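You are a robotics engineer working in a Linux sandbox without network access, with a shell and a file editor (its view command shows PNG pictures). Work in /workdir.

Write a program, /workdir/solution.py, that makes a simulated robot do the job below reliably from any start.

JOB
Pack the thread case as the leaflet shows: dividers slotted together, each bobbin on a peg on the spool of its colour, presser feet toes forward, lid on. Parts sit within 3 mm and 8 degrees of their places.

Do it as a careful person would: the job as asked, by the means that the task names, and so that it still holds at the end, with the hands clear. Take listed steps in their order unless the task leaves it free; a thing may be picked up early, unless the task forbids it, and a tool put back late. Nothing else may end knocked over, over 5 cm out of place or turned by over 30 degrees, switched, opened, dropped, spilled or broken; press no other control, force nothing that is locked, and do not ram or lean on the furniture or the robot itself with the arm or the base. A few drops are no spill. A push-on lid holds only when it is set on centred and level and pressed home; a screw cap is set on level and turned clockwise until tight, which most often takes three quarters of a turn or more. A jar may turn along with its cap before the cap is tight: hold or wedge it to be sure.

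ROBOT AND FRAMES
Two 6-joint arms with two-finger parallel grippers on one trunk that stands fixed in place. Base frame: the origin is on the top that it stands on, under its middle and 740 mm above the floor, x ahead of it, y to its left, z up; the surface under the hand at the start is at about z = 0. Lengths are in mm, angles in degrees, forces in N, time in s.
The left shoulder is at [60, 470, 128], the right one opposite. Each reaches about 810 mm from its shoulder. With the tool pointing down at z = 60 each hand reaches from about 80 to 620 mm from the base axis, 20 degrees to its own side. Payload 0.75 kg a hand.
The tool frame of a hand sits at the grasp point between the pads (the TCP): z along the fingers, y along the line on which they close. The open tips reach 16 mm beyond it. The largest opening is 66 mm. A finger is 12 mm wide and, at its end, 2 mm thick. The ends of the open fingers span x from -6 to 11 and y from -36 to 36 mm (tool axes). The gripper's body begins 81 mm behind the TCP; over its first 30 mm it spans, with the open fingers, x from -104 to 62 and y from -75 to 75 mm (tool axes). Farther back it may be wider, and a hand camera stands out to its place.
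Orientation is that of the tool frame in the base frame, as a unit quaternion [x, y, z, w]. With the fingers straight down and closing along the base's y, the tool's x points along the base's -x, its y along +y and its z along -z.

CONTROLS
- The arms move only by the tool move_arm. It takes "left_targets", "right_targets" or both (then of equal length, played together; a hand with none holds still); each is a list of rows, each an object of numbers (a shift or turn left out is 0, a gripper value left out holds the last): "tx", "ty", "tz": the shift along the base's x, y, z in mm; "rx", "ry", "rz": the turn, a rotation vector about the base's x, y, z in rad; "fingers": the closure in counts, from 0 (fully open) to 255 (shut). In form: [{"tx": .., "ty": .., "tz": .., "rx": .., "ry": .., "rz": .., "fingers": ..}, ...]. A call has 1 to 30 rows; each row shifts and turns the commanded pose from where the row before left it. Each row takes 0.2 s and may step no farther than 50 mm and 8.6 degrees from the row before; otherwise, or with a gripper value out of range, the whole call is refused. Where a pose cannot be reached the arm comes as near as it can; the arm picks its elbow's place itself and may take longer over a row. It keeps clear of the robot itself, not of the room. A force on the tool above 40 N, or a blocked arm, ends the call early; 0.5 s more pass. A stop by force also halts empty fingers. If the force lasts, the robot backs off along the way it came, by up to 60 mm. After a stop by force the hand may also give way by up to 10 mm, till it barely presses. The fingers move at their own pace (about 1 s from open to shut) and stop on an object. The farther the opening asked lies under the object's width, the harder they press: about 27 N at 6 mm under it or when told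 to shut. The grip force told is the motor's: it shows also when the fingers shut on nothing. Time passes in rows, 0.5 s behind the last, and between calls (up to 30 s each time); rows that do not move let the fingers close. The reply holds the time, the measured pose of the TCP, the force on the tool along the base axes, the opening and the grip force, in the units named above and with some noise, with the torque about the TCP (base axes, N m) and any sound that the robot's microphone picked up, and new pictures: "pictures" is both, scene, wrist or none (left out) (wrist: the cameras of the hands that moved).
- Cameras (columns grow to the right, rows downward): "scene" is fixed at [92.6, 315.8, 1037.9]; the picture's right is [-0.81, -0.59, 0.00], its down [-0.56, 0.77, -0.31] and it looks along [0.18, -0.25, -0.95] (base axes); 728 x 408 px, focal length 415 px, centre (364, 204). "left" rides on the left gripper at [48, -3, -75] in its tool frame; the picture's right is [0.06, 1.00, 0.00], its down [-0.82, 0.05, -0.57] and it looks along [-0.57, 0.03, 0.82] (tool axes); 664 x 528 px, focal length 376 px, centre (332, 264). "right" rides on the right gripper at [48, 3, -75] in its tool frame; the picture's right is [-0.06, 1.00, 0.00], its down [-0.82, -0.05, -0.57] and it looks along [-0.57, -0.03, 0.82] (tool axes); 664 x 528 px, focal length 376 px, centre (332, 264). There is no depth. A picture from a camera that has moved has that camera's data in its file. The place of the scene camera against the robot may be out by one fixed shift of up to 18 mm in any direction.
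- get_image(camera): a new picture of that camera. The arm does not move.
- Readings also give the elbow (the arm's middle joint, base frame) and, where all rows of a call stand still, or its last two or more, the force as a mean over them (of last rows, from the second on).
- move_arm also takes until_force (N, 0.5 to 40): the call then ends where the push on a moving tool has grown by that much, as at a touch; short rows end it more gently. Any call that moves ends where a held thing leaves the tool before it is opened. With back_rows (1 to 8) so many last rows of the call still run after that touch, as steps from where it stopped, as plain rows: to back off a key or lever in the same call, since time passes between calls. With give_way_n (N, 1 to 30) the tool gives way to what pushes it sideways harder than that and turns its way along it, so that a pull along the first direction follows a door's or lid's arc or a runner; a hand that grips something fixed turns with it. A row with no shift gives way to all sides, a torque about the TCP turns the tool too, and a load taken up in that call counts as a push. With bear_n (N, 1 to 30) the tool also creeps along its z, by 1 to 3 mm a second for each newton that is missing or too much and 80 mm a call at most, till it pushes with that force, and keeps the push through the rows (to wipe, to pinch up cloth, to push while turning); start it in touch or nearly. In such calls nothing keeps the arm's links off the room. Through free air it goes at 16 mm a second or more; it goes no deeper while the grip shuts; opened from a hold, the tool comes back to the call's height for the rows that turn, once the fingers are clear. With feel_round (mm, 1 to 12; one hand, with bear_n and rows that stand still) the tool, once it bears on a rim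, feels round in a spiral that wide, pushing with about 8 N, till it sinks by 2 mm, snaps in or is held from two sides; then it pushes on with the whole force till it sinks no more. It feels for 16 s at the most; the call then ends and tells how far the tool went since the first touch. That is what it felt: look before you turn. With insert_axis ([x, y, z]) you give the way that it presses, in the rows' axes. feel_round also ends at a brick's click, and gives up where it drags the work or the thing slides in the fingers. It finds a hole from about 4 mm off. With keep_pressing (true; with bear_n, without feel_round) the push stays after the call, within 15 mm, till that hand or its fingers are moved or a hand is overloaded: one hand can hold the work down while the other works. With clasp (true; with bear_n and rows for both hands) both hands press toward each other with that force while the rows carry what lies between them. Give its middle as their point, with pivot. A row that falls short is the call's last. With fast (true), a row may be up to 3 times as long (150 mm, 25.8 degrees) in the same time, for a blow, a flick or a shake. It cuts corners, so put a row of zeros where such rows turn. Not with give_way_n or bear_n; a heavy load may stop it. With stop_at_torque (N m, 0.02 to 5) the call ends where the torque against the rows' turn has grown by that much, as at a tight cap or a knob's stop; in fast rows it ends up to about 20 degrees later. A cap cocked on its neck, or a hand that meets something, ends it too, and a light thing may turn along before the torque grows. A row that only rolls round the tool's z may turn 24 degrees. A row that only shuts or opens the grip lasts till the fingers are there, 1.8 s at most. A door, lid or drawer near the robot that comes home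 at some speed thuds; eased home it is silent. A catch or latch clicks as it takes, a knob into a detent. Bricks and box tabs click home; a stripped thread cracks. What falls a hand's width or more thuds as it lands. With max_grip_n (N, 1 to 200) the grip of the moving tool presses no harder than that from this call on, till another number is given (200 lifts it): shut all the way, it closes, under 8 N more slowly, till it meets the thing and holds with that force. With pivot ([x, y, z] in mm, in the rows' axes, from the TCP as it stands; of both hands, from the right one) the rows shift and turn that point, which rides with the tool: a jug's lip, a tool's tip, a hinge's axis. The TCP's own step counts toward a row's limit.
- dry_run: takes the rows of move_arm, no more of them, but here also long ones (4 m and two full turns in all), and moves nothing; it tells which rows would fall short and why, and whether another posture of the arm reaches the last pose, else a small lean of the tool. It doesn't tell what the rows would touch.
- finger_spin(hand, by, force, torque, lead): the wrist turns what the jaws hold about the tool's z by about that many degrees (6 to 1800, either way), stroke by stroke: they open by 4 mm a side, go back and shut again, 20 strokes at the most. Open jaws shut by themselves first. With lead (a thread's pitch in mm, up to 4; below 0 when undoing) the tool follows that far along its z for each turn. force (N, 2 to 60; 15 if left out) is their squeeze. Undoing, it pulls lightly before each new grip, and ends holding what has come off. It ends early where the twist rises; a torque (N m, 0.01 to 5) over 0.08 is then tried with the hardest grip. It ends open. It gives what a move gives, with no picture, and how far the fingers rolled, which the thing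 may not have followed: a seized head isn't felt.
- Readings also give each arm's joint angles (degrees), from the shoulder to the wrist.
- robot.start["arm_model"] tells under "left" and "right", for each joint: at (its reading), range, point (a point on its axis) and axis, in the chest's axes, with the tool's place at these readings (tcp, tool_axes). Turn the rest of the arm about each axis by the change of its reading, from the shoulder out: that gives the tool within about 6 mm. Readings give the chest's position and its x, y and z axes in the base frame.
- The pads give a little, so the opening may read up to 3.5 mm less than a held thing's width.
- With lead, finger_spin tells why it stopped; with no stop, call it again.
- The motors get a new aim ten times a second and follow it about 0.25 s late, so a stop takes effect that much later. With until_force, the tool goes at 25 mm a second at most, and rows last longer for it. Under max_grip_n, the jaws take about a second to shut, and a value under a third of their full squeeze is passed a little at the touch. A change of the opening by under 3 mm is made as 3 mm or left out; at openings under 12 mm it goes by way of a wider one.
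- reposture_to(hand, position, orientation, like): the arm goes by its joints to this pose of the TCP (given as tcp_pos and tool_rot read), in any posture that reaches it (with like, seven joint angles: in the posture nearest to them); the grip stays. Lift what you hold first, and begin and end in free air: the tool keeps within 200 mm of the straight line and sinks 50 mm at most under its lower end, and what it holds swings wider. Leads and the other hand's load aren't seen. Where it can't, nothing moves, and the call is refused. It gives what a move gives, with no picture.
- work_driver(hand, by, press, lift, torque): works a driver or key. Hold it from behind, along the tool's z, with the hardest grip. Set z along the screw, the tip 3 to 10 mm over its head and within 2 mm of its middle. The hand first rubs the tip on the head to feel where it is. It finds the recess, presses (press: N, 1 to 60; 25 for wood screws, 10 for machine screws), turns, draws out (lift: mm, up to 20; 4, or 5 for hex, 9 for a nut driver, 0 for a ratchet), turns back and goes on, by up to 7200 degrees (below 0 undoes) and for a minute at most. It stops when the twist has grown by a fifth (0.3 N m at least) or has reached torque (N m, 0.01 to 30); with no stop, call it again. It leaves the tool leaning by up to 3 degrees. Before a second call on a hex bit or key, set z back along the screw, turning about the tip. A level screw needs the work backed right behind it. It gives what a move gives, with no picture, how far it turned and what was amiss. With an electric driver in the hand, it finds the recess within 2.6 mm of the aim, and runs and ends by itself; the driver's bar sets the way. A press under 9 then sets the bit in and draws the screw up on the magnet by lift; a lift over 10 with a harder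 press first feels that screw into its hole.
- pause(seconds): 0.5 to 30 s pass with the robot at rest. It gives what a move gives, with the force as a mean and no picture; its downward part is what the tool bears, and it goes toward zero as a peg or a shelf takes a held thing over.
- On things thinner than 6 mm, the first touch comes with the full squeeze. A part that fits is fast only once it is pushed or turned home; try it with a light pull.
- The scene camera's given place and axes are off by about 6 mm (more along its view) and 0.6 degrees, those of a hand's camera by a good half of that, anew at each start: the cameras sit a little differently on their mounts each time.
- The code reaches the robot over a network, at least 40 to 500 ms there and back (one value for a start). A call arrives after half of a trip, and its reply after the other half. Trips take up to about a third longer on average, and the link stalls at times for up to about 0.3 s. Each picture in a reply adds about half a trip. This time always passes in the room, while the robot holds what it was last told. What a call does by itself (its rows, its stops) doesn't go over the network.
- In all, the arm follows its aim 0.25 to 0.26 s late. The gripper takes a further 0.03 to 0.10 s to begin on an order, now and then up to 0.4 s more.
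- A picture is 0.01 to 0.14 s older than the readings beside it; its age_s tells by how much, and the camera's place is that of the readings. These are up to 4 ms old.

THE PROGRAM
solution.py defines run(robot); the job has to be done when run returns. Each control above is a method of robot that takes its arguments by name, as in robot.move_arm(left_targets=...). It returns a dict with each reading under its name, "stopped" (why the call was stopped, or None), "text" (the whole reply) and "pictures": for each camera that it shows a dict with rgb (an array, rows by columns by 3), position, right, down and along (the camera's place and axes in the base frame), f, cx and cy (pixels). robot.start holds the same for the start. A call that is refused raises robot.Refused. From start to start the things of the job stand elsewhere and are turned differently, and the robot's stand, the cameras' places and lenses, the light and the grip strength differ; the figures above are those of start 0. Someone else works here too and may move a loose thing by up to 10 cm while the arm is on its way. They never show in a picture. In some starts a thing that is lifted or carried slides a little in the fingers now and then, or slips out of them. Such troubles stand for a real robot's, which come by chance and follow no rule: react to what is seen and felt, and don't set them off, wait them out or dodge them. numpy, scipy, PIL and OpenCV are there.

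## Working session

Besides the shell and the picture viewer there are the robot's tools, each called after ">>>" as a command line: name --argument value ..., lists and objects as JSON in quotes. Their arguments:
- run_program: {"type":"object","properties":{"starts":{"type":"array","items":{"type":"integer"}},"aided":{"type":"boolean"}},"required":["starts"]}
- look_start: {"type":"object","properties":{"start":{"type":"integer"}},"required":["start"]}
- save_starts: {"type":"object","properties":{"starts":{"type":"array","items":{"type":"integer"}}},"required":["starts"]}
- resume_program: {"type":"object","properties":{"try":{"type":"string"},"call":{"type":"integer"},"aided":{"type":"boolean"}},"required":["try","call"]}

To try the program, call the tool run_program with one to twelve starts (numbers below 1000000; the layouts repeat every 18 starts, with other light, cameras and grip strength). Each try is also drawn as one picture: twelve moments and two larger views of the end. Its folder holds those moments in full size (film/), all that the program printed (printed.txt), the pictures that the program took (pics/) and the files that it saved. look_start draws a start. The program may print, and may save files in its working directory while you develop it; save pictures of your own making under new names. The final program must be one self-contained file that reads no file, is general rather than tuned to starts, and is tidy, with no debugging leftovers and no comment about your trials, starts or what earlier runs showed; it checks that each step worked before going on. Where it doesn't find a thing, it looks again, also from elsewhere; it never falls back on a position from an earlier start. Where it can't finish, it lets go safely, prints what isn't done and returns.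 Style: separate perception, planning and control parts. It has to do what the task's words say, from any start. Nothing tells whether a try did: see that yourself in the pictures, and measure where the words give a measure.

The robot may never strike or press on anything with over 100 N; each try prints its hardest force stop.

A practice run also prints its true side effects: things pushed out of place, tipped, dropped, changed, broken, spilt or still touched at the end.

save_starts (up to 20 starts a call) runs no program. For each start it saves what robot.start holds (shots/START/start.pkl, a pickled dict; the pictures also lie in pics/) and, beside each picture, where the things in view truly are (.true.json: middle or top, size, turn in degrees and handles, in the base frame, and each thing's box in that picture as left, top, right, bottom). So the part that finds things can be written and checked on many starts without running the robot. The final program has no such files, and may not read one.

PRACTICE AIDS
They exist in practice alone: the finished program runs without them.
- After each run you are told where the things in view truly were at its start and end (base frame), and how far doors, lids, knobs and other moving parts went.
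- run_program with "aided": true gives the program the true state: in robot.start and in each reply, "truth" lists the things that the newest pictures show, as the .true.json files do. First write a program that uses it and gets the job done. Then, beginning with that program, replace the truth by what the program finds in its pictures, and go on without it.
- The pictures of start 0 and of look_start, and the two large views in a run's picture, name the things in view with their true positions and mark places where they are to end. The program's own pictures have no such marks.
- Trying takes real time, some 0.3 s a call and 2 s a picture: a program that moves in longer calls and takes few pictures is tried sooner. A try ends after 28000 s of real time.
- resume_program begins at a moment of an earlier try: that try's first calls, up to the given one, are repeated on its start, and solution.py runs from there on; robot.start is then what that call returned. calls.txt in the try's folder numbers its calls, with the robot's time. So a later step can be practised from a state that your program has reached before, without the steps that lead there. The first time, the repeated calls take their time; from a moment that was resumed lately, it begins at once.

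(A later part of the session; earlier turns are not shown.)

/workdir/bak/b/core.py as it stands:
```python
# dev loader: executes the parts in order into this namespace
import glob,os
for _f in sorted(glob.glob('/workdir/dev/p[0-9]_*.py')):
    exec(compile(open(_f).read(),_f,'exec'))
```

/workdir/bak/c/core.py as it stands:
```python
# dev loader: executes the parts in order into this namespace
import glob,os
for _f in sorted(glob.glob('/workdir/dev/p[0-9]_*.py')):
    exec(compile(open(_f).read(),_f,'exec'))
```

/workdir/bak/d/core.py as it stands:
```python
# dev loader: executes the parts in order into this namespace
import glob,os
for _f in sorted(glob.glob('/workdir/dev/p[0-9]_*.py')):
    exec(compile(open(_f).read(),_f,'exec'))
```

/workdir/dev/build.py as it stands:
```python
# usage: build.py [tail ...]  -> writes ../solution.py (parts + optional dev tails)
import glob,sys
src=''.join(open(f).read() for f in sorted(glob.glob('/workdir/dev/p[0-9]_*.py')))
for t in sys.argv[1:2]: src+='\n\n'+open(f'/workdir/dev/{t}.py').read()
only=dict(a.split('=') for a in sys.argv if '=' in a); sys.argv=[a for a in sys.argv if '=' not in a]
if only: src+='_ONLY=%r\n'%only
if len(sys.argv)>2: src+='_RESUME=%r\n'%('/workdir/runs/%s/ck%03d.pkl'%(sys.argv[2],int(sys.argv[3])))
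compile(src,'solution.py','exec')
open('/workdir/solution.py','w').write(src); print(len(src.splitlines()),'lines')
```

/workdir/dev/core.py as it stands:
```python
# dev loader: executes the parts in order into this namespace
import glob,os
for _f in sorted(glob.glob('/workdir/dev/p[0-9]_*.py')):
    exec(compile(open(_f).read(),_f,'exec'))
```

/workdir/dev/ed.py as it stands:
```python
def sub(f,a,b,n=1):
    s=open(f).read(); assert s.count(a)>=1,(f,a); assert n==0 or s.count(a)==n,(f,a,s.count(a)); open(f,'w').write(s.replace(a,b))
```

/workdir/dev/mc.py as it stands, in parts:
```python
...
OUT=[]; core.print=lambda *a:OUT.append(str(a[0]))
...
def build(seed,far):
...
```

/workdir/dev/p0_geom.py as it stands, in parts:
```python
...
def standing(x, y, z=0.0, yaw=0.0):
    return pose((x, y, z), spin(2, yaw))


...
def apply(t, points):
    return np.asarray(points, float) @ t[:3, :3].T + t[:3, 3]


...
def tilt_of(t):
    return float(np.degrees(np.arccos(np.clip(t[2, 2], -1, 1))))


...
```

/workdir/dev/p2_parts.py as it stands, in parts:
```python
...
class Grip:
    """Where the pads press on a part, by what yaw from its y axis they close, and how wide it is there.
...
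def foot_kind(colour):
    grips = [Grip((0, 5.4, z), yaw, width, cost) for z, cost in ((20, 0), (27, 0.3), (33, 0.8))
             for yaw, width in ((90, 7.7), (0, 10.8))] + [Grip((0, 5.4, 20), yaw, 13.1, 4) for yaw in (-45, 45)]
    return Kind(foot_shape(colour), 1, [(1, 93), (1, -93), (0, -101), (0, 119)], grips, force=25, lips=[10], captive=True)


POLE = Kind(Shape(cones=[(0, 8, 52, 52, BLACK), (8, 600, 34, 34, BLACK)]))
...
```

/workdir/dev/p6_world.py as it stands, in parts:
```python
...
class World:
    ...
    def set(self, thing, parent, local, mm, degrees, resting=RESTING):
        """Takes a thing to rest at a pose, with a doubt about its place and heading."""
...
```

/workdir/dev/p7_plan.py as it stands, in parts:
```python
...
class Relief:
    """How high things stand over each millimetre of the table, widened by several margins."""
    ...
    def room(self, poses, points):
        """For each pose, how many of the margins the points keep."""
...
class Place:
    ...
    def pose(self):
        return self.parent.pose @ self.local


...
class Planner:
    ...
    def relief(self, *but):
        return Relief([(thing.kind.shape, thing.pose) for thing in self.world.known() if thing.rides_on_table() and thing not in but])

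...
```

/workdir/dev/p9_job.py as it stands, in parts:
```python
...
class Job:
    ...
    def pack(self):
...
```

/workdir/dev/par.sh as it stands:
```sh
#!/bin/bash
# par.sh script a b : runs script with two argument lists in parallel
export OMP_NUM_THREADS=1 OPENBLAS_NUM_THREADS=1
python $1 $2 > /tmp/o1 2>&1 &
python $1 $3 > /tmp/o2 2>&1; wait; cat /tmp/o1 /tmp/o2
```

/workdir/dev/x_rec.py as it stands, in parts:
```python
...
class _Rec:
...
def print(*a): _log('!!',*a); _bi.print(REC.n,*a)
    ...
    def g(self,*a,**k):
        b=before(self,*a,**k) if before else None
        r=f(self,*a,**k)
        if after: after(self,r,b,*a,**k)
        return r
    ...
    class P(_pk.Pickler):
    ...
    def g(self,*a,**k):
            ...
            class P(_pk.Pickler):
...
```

```bash
cd /workdir/dev && cat > t.py <<'EOF'
import mc,traceback
from mc import *
ims=[]
for seed,xy in ((404,(417,-78)),(415,(287,-250)),(409,(282,-185)),(401,(306,-232))):
    J=build(seed,-3); m=J.planner.relief().maps[0]; im=cv2.applyColorMap(np.clip(m/4,0,255).astype('u1'),cv2.COLORMAP_JET); cv2.circle(im,(xy[0]+200,xy[1]+800),30,(255,255,255),2)
    ims.append(cv2.resize(im[300:1300,150:900],None,fx=.45,fy=.45))
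cv2.imwrite('/workdir/v/a.png',np.hstack(ims))
EOF
python t.py
```

```text
(no output)
```

View /workdir/v/a.png

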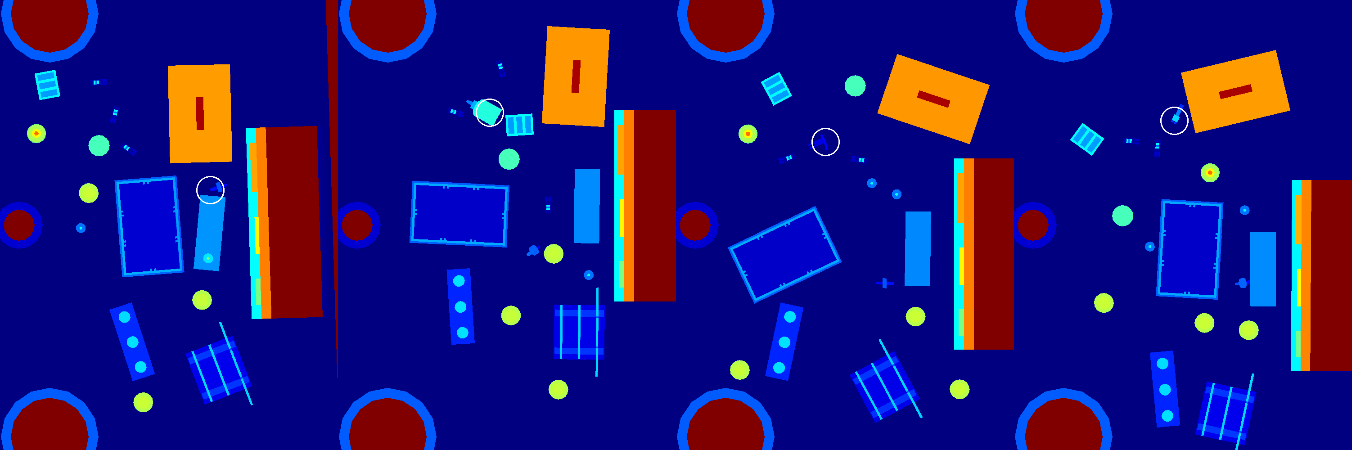

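```bash
cd /workdir/dev && cat > t.py <<'EOF'
from ed import sub
sub('p2_parts.py','''             for yaw, width in ((90, 7.7), (0, 10.8))] + [Grip((0, 5.4, 20), yaw, 13.1, 4) for yaw in (-45, 45)]
''','''             for yaw, width in ((90, 7.7), (0, 10.8))]
    for side in (-1, 1):
        grips += [Grip((0, 5.4, 20), 45 * side, 13.1, 4), Grip((3.7 * side, 5.4, 19), 0, 10.8, 2)]
''')
EOF
python t.py; cat > t.py <<'EOF'
import mc,traceback
from mc import *
for seed in range(*map(int,sys.argv[1].split(':'))):
    t0=time.time(); OUT.clear(); mc.M=dict(pole=1e9,base=1e9,n=0); J=build(seed,0); W=J.world; g=np.random.default_rng(seed)
    th=(J.feet+[J.pegs[0],J.spools[1],*J.cans,J.block,J.feet[1]])[seed%9]; r=th.kind.rests[g.integers(1,len(th.kind.rests))]
    Rf=Relief([(a.kind.shape,a.pose) for a in W.things if a is not th])
    for i in range(200):
        t=standing(*th.pose[:2,3]+g.uniform(-1,1,2)*(20+i/3),0,g.uniform(0,360))@r; P=apply(t,th.kind.skin); P[:,2]=9
        if Rf.room(np.eye(4)[None],P)[0]>=4: break
    W.set(th,W.table,t,1,1)
    try: J.pack()
    except Setback as e: OUT.append('FAIL')
    print(seed,th.name,round(tilt_of(r)),t[:2,3].round(),'%ds'%(time.time()-t0),[o for i,o in enumerate(OUT) if o not in OUT[:i] and ('(' not in o or th.name in o)],flush=True)
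EOF
timeout 570 ./par.sh t.py 0:18 19:37 >/dev/null; cat /tmp/o1 /tmp/o2; pkill -f t.py
```

```text
0 gold foot 119 [489. -79.] 109s ['no way to take the gold foot to its place', 'FAIL']
1 white foot 93 [ 344. -364.] 16s ['(white foot r 12)']
2 black foot 119 [123.  -9.] 97s ['no way to take the black foot to its place', 'FAIL']
3 peg 120 [253. 180.] 8s ['(peg l 16>table)']
4 teal spool 180 [ 348. -123.] 8s ['(teal spool r 19>table)']
5 oil bottle 90 [438. -94.] 8s []
6 pin tin 90 [ 185. -334.] 9s ['(pin tin r 14>table)']
7 foot block 180 [347. -85.] 39s ['no way to take the foot block to its place', 'FAIL']
8 white foot 101 [ 206. -249.] 26s ['(white foot r 22>table)', '(white foot l 13)']
9 gold foot 93 [252.  67.] 27s ['(gold foot l 24>table)', '(gold foot r 12)']
10 white foot 119 [ 325. -346.] 99s ['no way to take the white foot to its place', 'FAIL']
11 black foot 93 [ 267. -426.] 94s ['no way to take the black foot to its place', 'FAIL']
12 peg 90 [ 481. -225.] 7s ['(peg r 15>table)']
13 teal spool 180 [603. 385.] 9s ['(teal spool l 18>table)']
19 white foot 101 [ 330. -371.] 8s ['(white foot r 11)']
20 black foot 119 [141. -65.] 112s ['no way to take the black foot to its place', 'FAIL']
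21 peg 66 [250. 165.] 8s []
22 teal spool 180 [ 326. -163.] 9s ['(teal spool r 19>table)']
23 oil bottle 90 [ 366. -135.] 8s ['(oil bottle r 11)']
24 pin tin 90 [ 138. -340.] 9s ['(pin tin r 20)']
25 foot block 90 [ 316. -135.] 36s ['no way to take the foot block to its place', 'FAIL']
26 white foot 119 [ 213. -270.] 108s ['no way to take the white foot to its place', 'FAIL']
27 gold foot 93 [256.  50.] 18s ['(gold foot l 23>table)']
28 white foot 101 [ 368. -366.] 105s ['no way to take the white foot to its place', 'FAIL']
29 black foot 119 [ 269. -428.] 96s ['no way to take the black foot to its place', 'FAIL']
30 peg 66 [ 482. -210.] 10s []
31 teal spool 180 [572. 367.] 8s ['(teal spool l 18>table)']
32 oil bottle 90 [ 260. -228.] 10s []
33 pin tin 180 [ 212. -164.] 9s ['(pin tin r 18>table)']
34 foot block 90 [ 229. -244.] 7s ['(foot block r 11)']
```

```bash
cd /workdir/dev && python build.py x_rec && cp p*.py x_rec.py ../bak/f/ && time ./par.sh sim.py 3 8:2:m 2>&1 | tail -60
```

```text
2557 lines
3 OK 396c 232s 395 The thread case is packed.
8:2:m OK 363c 212s 40 moved pin tin; 68 moved peg; 163 the peg is not where it was; 362 The thread case is packed.
real	3m52.882s
user	7m19.982s
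sys	0m2.021s
```

>>> run_program --starts '[93,98,96,99,105,95,97,100,103]' --aided true

```text
start 93: the program ran to its end; ended at 1178 s after 497 calls; force stops 0; side effects: none; picture: runs/023_start93/film.png
truly, at the start (base frame, mm): thread case middle [376.0, 26.0, 15.0], turned 89.0 degrees; long divider middle [518.0, 330.0, 22.0], turned -90.0 degrees; short divider middle [438.0, 330.0, 22.0], turned -90.0 degrees; short divider middle [478.0, 330.0, 22.0], turned -90.0 degrees; red spool middle [470.0, 450.0, 29.0], turned 65.0 degrees; bobbin peg middle [255.0, 165.0, 19.0], turned -120.0 degrees; red bobbin middle [174.0, 191.0, 30.0], turned -65.0 degrees; teal spool middle [329.0, 271.0, 29.0], turned -123.0 degrees; bobbin peg middle [496.0, 61.0, 29.0], turned -94.0 degrees; teal bobbin middle [125.0, 296.0, 30.0], turned -65.0 degrees; purple spool middle [369.0, 424.0, 29.0], turned 79.0 degrees; bobbin peg middle [506.0, 187.0, 19.0], turned -152.0 degrees; purple bobbin middle [149.0, 243.0, 30.0], turned -65.0 degrees; foot block middle [44.0, -164.0, 19.0], turned -165.0 degrees; gold presser foot middle [253.0, -111.0, 19.0], turned 173.0 degrees; white presser foot middle [260.0, 63.0, 19.0], turned 148.0 degrees
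truly, at the end (base frame, mm): thread case middle [379.0, 26.0, 15.0], turned 89.0 degrees; long divider middle [378.0, 26.0, 18.0], turned 89.0 degrees; short divider middle [378.0, -9.0, 18.0], turned -1.0 degrees; short divider middle [379.0, 60.0, 18.0], turned 179.0 degrees; red spool middle [346.0, -41.0, 35.0], turned 125.0 degrees; red bobbin middle [346.0, -40.0, 79.0], turned 29.0 degrees; teal spool middle [347.0, 27.0, 35.0], turned -78.0 degrees; teal bobbin middle [346.0, 27.0, 79.0], turned -46.0 degrees; purple spool middle [348.0, 94.0, 35.0], turned 47.0 degrees; purple bobbin middle [348.0, 94.0, 79.0], turned -46.0 degrees; foot block middle [407.0, 24.0, 25.0], turned -91.0 degrees; black presser foot middle [408.0, 43.0, 53.0], turned 89.0 degrees; oil bottle middle [408.0, -41.0, 45.0], turned -162.0 degrees; pin tin middle [411.0, 92.0, 29.0], turned -16.0 degrees; case lid middle [378.0, 26.0, 72.0], turned -91.0 degrees; cone holder middle [363.0, -520.0, 23.0], turned -90.0 degrees
46 the long divider does not go home
131 the teal spool is not where it was
206 the peg does not go home
497 The thread case is packed.
497 pics 156 cpu 233 real 2272 MB 230

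start 98: the program ran to its end; ended at 1196 s after 425 calls; force stops 0; side effects: none; picture: runs/023_start98/film.png
truly, at the start (base frame, mm): thread case middle [293.0, -7.0, 15.0], turned -93.0 degrees; long divider middle [463.0, 302.0, 22.0], turned -99.0 degrees; short divider middle [384.0, 314.0, 22.0], turned -99.0 degrees; short divider middle [423.0, 308.0, 22.0], turned -99.0 degrees; red spool middle [402.0, 166.0, 29.0], turned 99.0 degrees; bobbin peg middle [416.0, 73.0, 29.0], turned -85.0 degrees; red bobbin middle [230.0, 203.0, 30.0], turned -108.0 degrees; teal spool middle [150.0, -72.0, 29.0], turned -88.0 degrees; bobbin peg middle [398.0, -100.0, 19.0], turned 28.0 degrees; teal bobbin middle [266.0, 313.0, 30.0], turned -108.0 degrees; purple spool middle [271.0, 390.0, 29.0], turned 109.0 degrees; bobbin peg middle [132.0, 5.0, 19.0], turned -84.0 degrees; purple bobbin middle [248.0, 258.0, 30.0], turned -108.0 degrees; foot block middle [58.0, -313.0, 19.0], turned -101.0 degrees; gold presser foot middle [239.0, -172.0, 19.0], turned 122.0 degrees; white presser foot middle [207.0, -246.0, 19.0], turned -164.0 degrees
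truly, at the end (base frame, mm): thread case middle [293.0, -6.0, 15.0], turned -93.0 degrees; long divider middle [294.0, -6.0, 18.0], turned -93.0 degrees; short divider middle [295.0, 28.0, 18.0], turned 177.0 degrees; short divider middle [292.0, -40.0, 18.0], turned 177.0 degrees; red spool middle [328.0, 61.0, 35.0], turned 83.0 degrees; red bobbin middle [329.0, 61.0, 79.0], turned -108.0 degrees; teal spool middle [326.0, -10.0, 35.0], turned 170.0 degrees; bobbin peg middle [321.0, -75.0, 67.0], turned 41.0 degrees; teal bobbin middle [326.0, -9.0, 79.0], turned 11.0 degrees; purple spool middle [321.0, -75.0, 35.0], turned -177.0 degrees; purple bobbin middle [322.0, -75.0, 79.0], turned -130.0 degrees; foot block middle [266.0, -4.0, 25.0], turned -93.0 degrees; gold presser foot middle [268.0, 15.0, 53.0], turned -93.0 degrees; white presser foot middle [207.0, -246.0, 19.0], turned -164.0 degrees; black presser foot middle [172.0, -318.0, 19.0], turned 88.0 degrees; oil bottle middle [268.0, 62.0, 45.0], turned 9.0 degrees
130 the teal spool is not where it was
190 the peg is not where it was
230 the peg does not go home
296 the peg is not where it was
424 no way to take the white foot to its place
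424 no way to take the white foot to its place
424 no way to take the white foot to its place
424 no way to take the white foot to its place
424 no way to take the white foot to its place
424 no way to take the white foot to its place
424 no way to take the white foot to its place
424 no way to take the white foot to its place
424 no way to take the white foot to its place
424 no way to take the white foot to its place
424 the white foot could not be put in its place
425 Not in place: white foot, black foot, lid
425 pics 153 cpu 553 real 2563 MB 270

start 96: the program ran to its end; ended at 1318 s after 542 calls; force stops 0; side effects: none; picture: runs/023_start96/film.png
truly, at the start (base frame, mm): thread case middle [330.0, -3.0, 15.0], turned -89.0 degrees; long divider middle [484.0, 234.0, 22.0], turned -103.0 degrees; short divider middle [406.0, 252.0, 22.0], turned -103.0 degrees; short divider middle [445.0, 243.0, 22.0], turned -103.0 degrees; red spool middle [634.0, 256.0, 29.0], turned -45.0 degrees; bobbin peg middle [521.0, 99.0, 19.0], turned -124.0 degrees; red bobbin middle [276.0, 195.0, 30.0], turned -78.0 degrees; teal spool middle [45.0, 197.0, 29.0], turned -89.0 degrees; bobbin peg middle [181.0, 38.0, 19.0], turned -58.0 degrees; teal bobbin middle [252.0, 309.0, 30.0], turned -78.0 degrees; purple spool middle [103.0, 26.0, 29.0], turned 146.0 degrees; bobbin peg middle [318.0, -280.0, 19.0], turned 117.0 degrees; purple bobbin middle [264.0, 252.0, 30.0], turned -78.0 degrees; foot block middle [389.0, -236.0, 19.0], turned -90.0 degrees; gold presser foot middle [213.0, -111.0, 19.0], turned 114.0 degrees; white presser foot middle [147.0, -48.0, 19.0], turned -62.0 degrees
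truly, at the end (base frame, mm): thread case middle [331.0, -2.0, 15.0], turned -89.0 degrees; long divider middle [331.0, -2.0, 18.0], turned 91.0 degrees; short divider middle [332.0, -37.0, 18.0], turned 1.0 degrees; short divider middle [330.0, 31.0, 18.0], turned -179.0 degrees; red spool middle [361.0, 64.0, 35.0], turned -74.0 degrees; red bobbin middle [362.0, 64.0, 79.0], turned -73.0 degrees; teal spool middle [362.0, -2.0, 35.0], turned -13.0 degrees; teal bobbin middle [362.0, -3.0, 79.0], turned -17.0 degrees; purple spool middle [363.0, -69.0, 35.0], turned 118.0 degrees; purple bobbin middle [363.0, -68.0, 79.0], turned 47.0 degrees; foot block middle [303.0, -2.0, 25.0], turned -89.0 degrees; gold presser foot middle [302.0, 17.0, 53.0], turned -89.0 degrees; white presser foot middle [303.0, -2.0, 53.0], turned -89.0 degrees; black presser foot middle [303.0, -21.0, 53.0], turned -89.0 degrees; oil bottle middle [299.0, 64.0, 45.0], turned -91.0 degrees; pin tin middle [302.0, -69.0, 29.0], turned -151.0 degrees
46 the long divider does not go home
123 the teal spool is not where it was
282 the purple bobbin does not go home
290 the purple bobbin does not sit in the fingers as it should
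417 the gold foot does not go home
542 The thread case is packed.
542 pics 174 cpu 271 real 2764 MB 227

start 99: the program ran to its end; ended at 1004 s after 402 calls; force stops 0; side effects: none; picture: runs/023_start99/film.png
truly, at the start (base frame, mm): thread case middle [348.0, 50.0, 15.0], turned -90.0 degrees; long divider middle [501.0, 332.0, 22.0], turned -80.0 degrees; short divider middle [422.0, 318.0, 22.0], turned -80.0 degrees; short divider middle [461.0, 325.0, 22.0], turned -80.0 degrees; red spool middle [112.0, 187.0, 29.0], turned 73.0 degrees; bobbin peg middle [459.0, -71.0, 19.0], turned 68.0 degrees; red bobbin middle [268.0, 252.0, 30.0], turned -90.0 degrees; teal spool middle [353.0, 328.0, 29.0], turned -78.0 degrees; bobbin peg middle [173.0, 117.0, 19.0], turned 145.0 degrees; teal bobbin middle [268.0, 368.0, 30.0], turned -90.0 degrees; purple spool middle [172.0, 347.0, 29.0], turned 157.0 degrees; bobbin peg middle [444.0, 194.0, 19.0], turned -42.0 degrees; purple bobbin middle [268.0, 310.0, 30.0], turned -90.0 degrees; foot block middle [307.0, -256.0, 19.0], turned -67.0 degrees; gold presser foot middle [247.0, 85.0, 19.0], turned -178.0 degrees; white presser foot middle [334.0, 213.0, 19.0], turned 178.0 degrees
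truly, at the end (base frame, mm): thread case middle [349.0, 48.0, 15.0], turned -90.0 degrees; long divider middle [349.0, 48.0, 18.0], turned -90.0 degrees; short divider middle [349.0, 14.0, 18.0], turned 180.0 degrees; short divider middle [349.0, 82.0, 18.0], turned 180.0 degrees; red spool middle [381.0, 116.0, 35.0], turned 101.0 degrees; red bobbin middle [381.0, 115.0, 79.0], turned -90.0 degrees; teal spool middle [381.0, 49.0, 35.0], turned -108.0 degrees; teal bobbin middle [381.0, 49.0, 79.0], turned -43.0 degrees; purple spool middle [381.0, -19.0, 35.0], turned -97.0 degrees; purple bobbin middle [381.0, -20.0, 79.0], turned -60.0 degrees; foot block middle [320.0, 49.0, 25.0], turned -90.0 degrees; gold presser foot middle [320.0, 69.0, 53.0], turned -91.0 degrees; white presser foot middle [320.0, 50.0, 53.0], turned -90.0 degrees; black presser foot middle [321.0, 31.0, 53.0], turned -90.0 degrees; oil bottle middle [318.0, 115.0, 45.0], turned -36.0 degrees; pin tin middle [318.0, -20.0, 29.0], turned -13.0 degrees
402 The thread case is packed.
402 pics 134 cpu 225 real 2002 MB 231

start 105: the program ran to its end; ended at 1126 s after 436 calls; force stops 0; side effects: none; picture: runs/023_start105/film.png
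truly, at the start (base frame, mm): thread case middle [348.0, -50.0, 15.0], turned -90.0 degrees; long divider middle [493.0, 253.0, 22.0], turned -87.0 degrees; short divider middle [413.0, 249.0, 22.0], turned -87.0 degrees; short divider middle [453.0, 251.0, 22.0], turned -87.0 degrees; red spool middle [144.0, -32.0, 29.0], turned 54.0 degrees; bobbin peg middle [366.0, -230.0, 19.0], turned -52.0 degrees; red bobbin middle [160.0, 144.0, 30.0], turned -99.0 degrees; teal spool middle [335.0, 192.0, 29.0], turned -118.0 degrees; bobbin peg middle [422.0, 125.0, 19.0], turned -132.0 degrees; teal bobbin middle [178.0, 258.0, 30.0], turned -99.0 degrees; purple spool middle [319.0, 295.0, 29.0], turned 55.0 degrees; bobbin peg middle [492.0, -184.0, 19.0], turned 74.0 degrees; purple bobbin middle [169.0, 201.0, 30.0], turned -99.0 degrees; foot block middle [269.0, -389.0, 19.0], turned 137.0 degrees; gold presser foot middle [310.0, -269.0, 19.0], turned 110.0 degrees; white presser foot middle [354.0, -184.0, 19.0], turned -105.0 degrees
truly, at the end (base frame, mm): thread case middle [350.0, -49.0, 15.0], turned -91.0 degrees; long divider middle [350.0, -49.0, 18.0], turned 89.0 degrees; short divider middle [350.0, -84.0, 18.0], turned 179.0 degrees; short divider middle [351.0, -15.0, 18.0], turned 179.0 degrees; red spool middle [382.0, 18.0, 35.0], turned 24.0 degrees; red bobbin middle [382.0, 18.0, 79.0], turned 149.0 degrees; teal spool middle [382.0, -50.0, 35.0], turned 167.0 degrees; teal bobbin middle [382.0, -50.0, 79.0], turned 135.0 degrees; purple spool middle [381.0, -116.0, 35.0], turned 129.0 degrees; purple bobbin middle [380.0, -115.0, 79.0], turned 150.0 degrees; foot block middle [322.0, -49.0, 25.0], turned 90.0 degrees; gold presser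 foot middle [323.0, -30.0, 53.0], turned -90.0 degrees; white presser foot middle [321.0, -49.0, 53.0], turned -90.0 degrees; black presser foot middle [322.0, -68.0, 53.0], turned -90.0 degrees; oil bottle middle [319.0, 19.0, 45.0], turned -109.0 degrees; pin tin middle [318.0, -116.0, 29.0], turned -179.0 degrees
257 the teal spool is not where it was
354 the gold foot does not go home
436 The thread case is packed.
436 pics 149 cpu 248 real 2248 MB 230

start 95: the program ran to its end; ended at 982 s after 412 calls; force stops 0; side effects: none; picture: runs/023_start95/film.png
truly, at the start (base frame, mm): thread case middle [343.0, 54.0, 15.0], turned 89.0 degrees; long divider middle [447.0, 426.0, 22.0], turned -78.0 degrees; short divider middle [368.0, 409.0, 22.0], turned -78.0 degrees; short divider middle [408.0, 418.0, 22.0], turned -78.0 degrees; red spool middle [138.0, 174.0, 29.0], turned -67.0 degrees; bobbin peg middle [447.0, 130.0, 10.0], turned 50.0 degrees; red bobbin middle [268.0, 308.0, 30.0], turned -95.0 degrees; teal spool middle [361.0, 218.0, 29.0], turned -105.0 degrees; bobbin peg middle [239.0, 50.0, 19.0], turned -71.0 degrees; teal bobbin middle [279.0, 424.0, 30.0], turned -95.0 degrees; purple spool middle [458.0, 234.0, 29.0], turned -20.0 degrees; bobbin peg middle [450.0, -31.0, 19.0], turned -10.0 degrees; purple bobbin middle [273.0, 366.0, 30.0], turned -95.0 degrees; foot block middle [100.0, -187.0, 19.0], turned -144.0 degrees; gold presser foot middle [256.0, -168.0, 19.0], turned -179.0 degrees; white presser foot middle [199.0, -185.0, 19.0], turned 94.0 degrees
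truly, at the end (base frame, mm): thread case middle [345.0, 53.0, 15.0], turned 89.0 degrees; long divider middle [345.0, 53.0, 18.0], turned -91.0 degrees; short divider middle [345.0, 87.0, 18.0], turned 179.0 degrees; short divider middle [344.0, 19.0, 18.0], turned 179.0 degrees; red spool middle [312.0, -13.0, 35.0], turned 22.0 degrees; red bobbin middle [312.0, -14.0, 79.0], turned -2.0 degrees; teal spool middle [314.0, 54.0, 35.0], turned -153.0 degrees; teal bobbin middle [314.0, 54.0, 79.0], turned -136.0 degrees; purple spool middle [315.0, 120.0, 35.0], turned -66.0 degrees; purple bobbin middle [316.0, 121.0, 79.0], turned -121.0 degrees; foot block middle [373.0, 52.0, 25.0], turned 88.0 degrees; oil bottle middle [374.0, -15.0, 45.0], turned 47.0 degrees; pin tin middle [377.0, 120.0, 29.0], turned -78.0 degrees; case lid middle [345.0, 53.0, 72.0], turned -91.0 degrees; stand mast middle [244.0, -665.0, 25.0], turned -90.0 degrees; parts board middle [244.0, -660.0, 9.0], turned -90.0 degrees
412 The thread case is packed.
412 pics 140 cpu 234 real 2001 MB 228

start 97: the program ran to its end; ended at 1058 s after 446 calls; force stops 0; side effects: none; picture: runs/023_start97/film.png
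truly, at the start (base frame, mm): thread case middle [302.0, 35.0, 15.0], turned 180.0 degrees; long divider middle [471.0, 375.0, 22.0], turned -94.0 degrees; short divider middle [391.0, 380.0, 22.0], turned -94.0 degrees; short divider middle [431.0, 378.0, 22.0], turned -94.0 degrees; red spool middle [395.0, 253.0, 29.0], turned -85.0 degrees; bobbin peg middle [489.0, -106.0, 19.0], turned 76.0 degrees; red bobbin middle [303.0, 264.0, 30.0], turned -68.0 degrees; teal spool middle [297.0, 180.0, 29.0], turned 42.0 degrees; bobbin peg middle [633.0, 311.0, 19.0], turned -44.0 degrees; teal bobbin middle [260.0, 372.0, 30.0], turned -68.0 degrees; purple spool middle [275.0, 499.0, 29.0], turned -106.0 degrees; bobbin peg middle [420.0, 150.0, 19.0], turned 4.0 degrees; purple bobbin middle [282.0, 318.0, 30.0], turned -68.0 degrees; foot block middle [329.0, -103.0, 19.0], turned 174.0 degrees; gold presser foot middle [414.0, -116.0, 19.0], turned 1.0 degrees; white presser foot middle [203.0, -180.0, 19.0], turned -172.0 degrees
truly, at the end (base frame, mm): thread case middle [303.0, 34.0, 15.0], turned 180.0 degrees; long divider middle [303.0, 34.0, 18.0], turned 180.0 degrees; short divider middle [337.0, 33.0, 18.0], turned -90.0 degrees; short divider middle [268.0, 34.0, 18.0], turned 90.0 degrees; red spool middle [370.0, 3.0, 35.0], turned 5.0 degrees; red bobbin middle [371.0, 2.0, 79.0], turned 17.0 degrees; teal spool middle [303.0, 3.0, 35.0], turned 26.0 degrees; teal bobbin middle [303.0, 3.0, 79.0], turned -106.0 degrees; purple spool middle [236.0, 3.0, 35.0], turned 177.0 degrees; purple bobbin middle [236.0, 3.0, 79.0], turned -105.0 degrees; foot block middle [304.0, 63.0, 25.0], turned 179.0 degrees; gold presser foot middle [324.0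, 63.0, 53.0], turned 179.0 degrees; white presser foot middle [304.0, 63.0, 53.0], turned 179.0 degrees; black presser foot middle [285.0, 64.0, 53.0], turned 179.0 degrees; oil bottle middle [369.0, 65.0, 45.0], turned 18.0 degrees; pin tin middle [235.0, 66.0, 29.0], turned 153.0 degrees
160 the peg does not go home
328 the pin tin does not go home
360 the gold foot does not go home
446 The thread case is packed.
446 pics 153 cpu 238 real 2106 MB 224

start 100: the program ran to its end; ended at 966 s after 468 calls; force stops 0; side effects: none; picture: runs/023_start100/film.png
truly, at the start (base frame, mm): thread case middle [238.0, -37.0, 15.0], turned 62.0 degrees; long divider middle [507.0, 231.0, 22.0], turned -89.0 degrees; short divider middle [427.0, 229.0, 22.0], turned -89.0 degrees; short divider middle [467.0, 230.0, 22.0], turned -89.0 degrees; red spool middle [455.0, 339.0, 29.0], turned -13.0 degrees; bobbin peg middle [693.0, 205.0, 19.0], turned -127.0 degrees; red bobbin middle [260.0, 144.0, 30.0], turned -91.0 degrees; teal spool middle [277.0, 382.0, 29.0], turned 17.0 degrees; bobbin peg middle [454.0, 75.0, 19.0], turned -90.0 degrees; teal bobbin middle [262.0, 260.0, 30.0], turned -91.0 degrees; purple spool middle [164.0, 194.0, 29.0], turned 74.0 degrees; bobbin peg middle [378.0, 205.0, 19.0], turned -4.0 degrees; purple bobbin middle [261.0, 202.0, 30.0], turned -91.0 degrees; foot block middle [230.0, -403.0, 19.0], turned -15.0 degrees; gold presser foot middle [559.0, -305.0, 19.0], turned -151.0 degrees; white presser foot middle [341.0, -365.0, 19.0], turned 68.0 degrees
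truly, at the end (base frame, mm): thread case middle [239.0, -34.0, 15.0], turned 62.0 degrees; long divider middle [239.0, -34.0, 18.0], turned -118.0 degrees; short divider middle [222.0, -64.0, 18.0], turned -29.0 degrees; short divider middle [255.0, -4.0, 18.0], turned 152.0 degrees; red spool middle [180.0, -79.0, 35.0], turned -11.0 degrees; bobbin peg middle [181.0, -79.0, 67.0], turned 129.0 degrees; red bobbin middle [180.0, -78.0, 79.0], turned -115.0 degrees; teal spool middle [211.0, -20.0, 35.0], turned -56.0 degrees; bobbin peg middle [243.0, 39.0, 67.0], turned -119.0 degrees; teal bobbin middle [212.0, -20.0, 79.0], turned -118.0 degrees; purple spool middle [243.0, 40.0, 35.0], turned 74.0 degrees; bobbin peg middle [211.0, -20.0, 67.0], turned -33.0 degrees; purple bobbin middle [244.0, 39.0, 79.0], turned -103.0 degrees; foot block middle [265.0, -49.0, 25.0], turned 63.0 degrees; gold presser foot middle [256.0, -66.0, 53.0], turned 62.0 degrees; white presser foot middle [264.0, -49.0, 53.0], turned 63.0 degrees
334 the gold foot does not go home
377 the gold foot does not go home
468 The thread case is packed.
468 pics 141 cpu 225 real 2164 MB 229

start 103: the program ran to its end; ended at 1063 s after 465 calls; force stops 0; side effects: none; picture: runs/023_start103/film.png
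truly, at the start (base frame, mm): thread case middle [276.0, 51.0, 15.0], turned -29.0 degrees; long divider middle [455.0, 338.0, 22.0], turned -119.0 degrees; short divider middle [385.0, 377.0, 22.0], turned -119.0 degrees; short divider middle [420.0, 358.0, 22.0], turned -119.0 degrees; red spool middle [486.0, 200.0, 29.0], turned -64.0 degrees; bobbin peg middle [419.0, 127.0, 10.0], turned -90.0 degrees; red bobbin middle [292.0, 233.0, 30.0], turned -87.0 degrees; teal spool middle [585.0, 360.0, 29.0], turned -177.0 degrees; bobbin peg middle [387.0, -94.0, 19.0], turned 143.0 degrees; teal bobbin middle [285.0, 348.0, 30.0], turned -87.0 degrees; purple spool middle [99.0, 322.0, 29.0], turned -116.0 degrees; bobbin peg middle [442.0, -70.0, 19.0], turned -141.0 degrees; purple bobbin middle [288.0, 290.0, 30.0], turned -87.0 degrees; foot block middle [174.0, -301.0, 19.0], turned -119.0 degrees; gold presser foot middle [198.0, -147.0, 19.0], turned -110.0 degrees; white presser foot middle [358.0, -146.0, 19.0], turned -83.0 degrees
truly, at the end (base frame, mm): thread case middle [278.0, 49.0, 15.0], turned -29.0 degrees; long divider middle [278.0, 49.0, 18.0], turned 151.0 degrees; short divider middle [249.0, 65.0, 18.0], turned -119.0 degrees; short divider middle [308.0, 33.0, 18.0], turned -119.0 degrees; red spool middle [235.0, 109.0, 35.0], turned -92.0 degrees; red bobbin middle [235.0, 108.0, 79.0], turned -103.0 degrees; teal spool middle [293.0, 76.0, 35.0], turned 140.0 degrees; teal bobbin middle [293.0, 76.0, 79.0], turned -118.0 degrees; purple spool middle [352.0, 44.0, 35.0], turned -37.0 degrees; purple bobbin middle [353.0, 44.0, 79.0], turned -103.0 degrees; foot block middle [265.0, 24.0, 25.0], turned 151.0 degrees; gold presser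 foot middle [248.0, 33.0, 53.0], turned -29.0 degrees; white presser foot middle [264.0, 24.0, 53.0], turned -29.0 degrees; black presser foot middle [281.0, 16.0, 53.0], turned -29.0 degrees; oil bottle middle [205.0, 54.0, 45.0], turned 7.0 degrees; pin tin middle [324.0, -10.0, 29.0], turned -86.0 degrees
149 the peg does not go home
362 the gold foot does not go home
465 The thread case is packed.
465 pics 155 cpu 273 real 2216 MB 227
```

```bash
cd /workdir/dev; grep -h TRUTH ../runs/023_start*/log.txt | cut -c1-250; for s in 93 98 96 99 105 95 97 100 103; do python ev.py 023_start$s; done 2>&1 | cut -c1-330; ./lg 023_start98 395 425 | cut -c1-150 | grep -v "no way" | tail -50
```

```text
467 TRUTH 16 {'thread case': [[239.0, -34.0, 15.0], 62.0, 0, [0.0, 30.0]], 'pin tin': [[299.0, 10.0, 29.0], -62.0, 0, [6.0, 52.0]], 'case lid': [[238.0, -34.0, 72.0], -118.0, 0, [22.0, 122.0]]}
464 TRUTH 15 {'thread case': [[278.0, 49.0, 15.0], -29.0, 0, [0.0, 30.0]], 'pin tin': [[324.0, -10.0, 29.0], -86.0, 0, [6.0, 52.0]], 'case lid': [[278.0, 49.0, 72.0], 151.0, 0, [22.0, 122.0]]}
435 TRUTH 15 {'thread case': [[350.0, -49.0, 15.0], -91.0, 0, [0.0, 30.0]], 'pin tin': [[318.0, -116.0, 29.0], -179.0, 0, [6.0, 52.0]], 'case lid': [[350.0, -50.0, 72.0], 89.0, 0, [22.0, 122.0]]}
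496 TRUTH 16 {'thread case': [[379.0, 26.0, 15.0], 89.0, 0, [0.0, 30.0]], 'pin tin': [[411.0, 92.0, 29.0], -16.0, 0, [6.0, 52.0]], 'case lid': [[378.0, 26.0, 72.0], -91.0, 0, [22.0, 122.0]]}
411 TRUTH 14 {'thread case': [[345.0, 53.0, 15.0], 89.0, 0, [0.0, 30.0]], 'pin tin': [[377.0, 120.0, 29.0], -78.0, 0, [6.0, 52.0]], 'case lid': [[345.0, 53.0, 72.0], -91.0, 0, [22.0, 122.0]]}
541 TRUTH 16 {'thread case': [[331.0, -2.0, 15.0], -89.0, 0, [0.0, 30.0]], 'pin tin': [[302.0, -69.0, 29.0], -151.0, 0, [6.0, 52.0]], 'case lid': [[332.0, -2.0, 72.0], -89.0, 0, [22.0, 122.0]]}
445 TRUTH 16 {'thread case': [[303.0, 34.0, 15.0], 180.0, 0, [0.0, 30.0]], 'pin tin': [[235.0, 66.0, 29.0], 153.0, 0, [6.0, 52.0]], 'case lid': [[304.0, 34.0, 72.0], 0.0, 0, [22.0, 122.0]]}
401 TRUTH 15 {'thread case': [[349.0, 48.0, 15.0], -90.0, 0, [0.0, 30.0]], 'pin tin': [[318.0, -20.0, 29.0], -13.0, 0, [6.0, 52.0]], 'case lid': [[349.0, 49.0, 72.0], -90.0, 0, [22.0, 122.0]]}
497 long D -.0 1.0 0; short D .5 .6 0; tealS .4 1.0 0; tealB .4 2.0 0; purpleS .4 1.2 0; purpleB .4 1.2 0; foot block -1.5 .5 0 y180; blackF -1.5 -.2 0 y0; oil bottle .5 .8 0; pin tin -.5 .2 0
425 long D -.1 1.0 0; short D -.6 .2 0; short D .5 .8 0; redS -1.7 .4 0; bobbin peg -1.7 .4 0; redB -1.8 1.4 0; tealS 2.3 2.2 0; bobbin peg .4 .6 0; tealB 1.3 2.1 0; purpleS .4 .6 0; bobbin peg 2.3 2.2 0; purpleB .4 1.6 0; foot block -.6 1.4 0 y0; goldF -.7 2.4 0 y0
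542 long D .0 .0 0; short D 1.5 .4 0; redS 1.5 .1 0; tealS .5 -.0 0; tealB 1.5 -.0 0; purpleS .5 -.2 0; purpleB -.5 -.2 0; foot block -.5 .5 0 y0; goldF -.5 -.2 0 y0; whiteF -.5 .5 0 y0; blackF -.5 .2 0 y0; oil bottle .5 .2 0; pin tin -.5 .8 0
402 long D .0 .0 0; short D .5 -.0 0; short D -.5 .0 0; tealS -1.0 1.0 0; tealB -1.0 1.0 0; purpleS .0 1.0 0; purpleB 1.0 1.0 0; foot block -1.0 -.5 0 y0; goldF -2.0 -.5 0 y359; whiteF -2.0 -.5 0 y0; blackF -2.0 .5 0 y0; oil bottle .0 .0 0; pin tin 1.0 -.0 0
436 long D .0 .0 0; short D 1.5 .6 0; short D -.5 .4 0; redS -.5 -.2 0; tealS .4 1.0 0; tealB .4 1.0 0; purpleS -.6 1.2 0; purpleB -1.5 .1 0; foot block .5 .5 0 y181; goldF .5 1.2 0 y1; whiteF .5 -.5 0 y1; blackF .5 .8 0 y1; oil bottle -.4 -1.2 0; pin tin .5 .2 0
412 long D .0 .0 0; short D .5 .6 0; purpleS -.5 .2 0; purpleB .5 -.8 0; foot block -.5 .5 0 y359; oil bottle -.5 .8 0; pin tin .5 .2 0
446 long D .0 .0 0; short D 1.5 .0 0; purpleS .0 .0 0; purpleB .0 .0 0; foot block -1.0 -.5 0 y359; whiteF -1.0 -.5 0 y359; blackF -1.0 -1.5 0 y359; pin tin 1.0 -1.0 0
468 long D .0 .0 0; short D .5 -.0 0; redB .5 .4 0; tealS -.8 .3 0; bobbin peg -.7 -.3 0; purpleS .2 .2 0; purpleB -.2 -1.1 0; foot block -1.0 -1.5 0 y1; goldF -1.3 -1.5 0 y0; whiteF -1.5 -.6 0 y1; blackF -2.2 -1.1 0 y1; oil bottle .2 1.1 0; pin tin .0 -1.3 0
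465 long D .0 .0 0; short D .4 -.1 0; short D .5 .6 0; tealS .0 -.1 0; purpleS .1 .5 0; purpleB 1.0 1.0 0; foot block .8 .3 0 y180; oil bottle .7 -.0 0; pin tin 1.8 1.7 0
395 g miss [.3 .8 3.3] F [2.6 5.2 7.2]
395 peck failed [0 0]
399 settle 3 [-1.5 0 -1.1] [-1.5 .1 -1.2]
400 g miss [.1 1.6 6.6] F [-1.1 -2.3 7.9]
400 peck failed [-.1 -1.1]
401 settle 0 [.2 -.7 .4] [.2 -.6 .4]
402 g miss [1.0 1.9 6.1] F [2.0 4.5 8.8]
402 peck failed [.1 1.1]
405 settle 2 [.8 -.1 -.4] [.8 -.1 -.3]
406 g miss [.8 1.7 5.8] F [1.6 3.5 8.0]
406 peck failed [-1.1 .1]
410 settle 3 [.4 .6 -.2] [.4 .5 -.3]
411 g miss [.8 .7 5.4] F [2.6 3.5 8.5]
411 peck failed [1.1 -.1]
412 settle 0 [-.2 .5 -.9] [-.2 .5 -.9]
413 g miss [-.4 .5 4.0] F [4.3 10.8 8.1]
413 peck failed [1.4 -1.6]
415 settle 1 [.5 -.7 .6] [.5 -.7 .6]
416 g miss [1.1 1.8 5.3] F [3.2 6.8 7.9]
416 peck failed [-1.4 1.6]
417 settle 0 [-.5 0 .4] [-.5 0 .4]
418 g miss [-.6 .9 .4] F [-.1 1.9 3.2]
419 g miss [-.4 .2 2.1] F [-2.4 -3.1 .7]
420 m gold foot .61 .19 w19 [.1 .1 .1 .9 -.3 .1]
420 m case .43 .31 w0 [-.6 -.4 -.3 0 0 .3]
420 m foot block .41 .68 w13 [.7 .4 .7 .1 0 0]
420 true-est [.9 .4 2.4]
420 opening +14
424 m case .53 .28 w1 [-.1 .7 .6 .1 0 -.1]
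424 m foot block .38 .52 w29 [-.2 .3 .2 0 .1 .1]
424 m gold foot .74 .21 w38 [-.3 .2 -.5 -.5 0 0]
424 put off [-.8 -.2 -.2 .3 0]
424 !! the white foot could not be put in its place
425 !! Not in place: white foot, black foot, lid
425 !! pics 153 cpu 553 real 2563 MB 270
```

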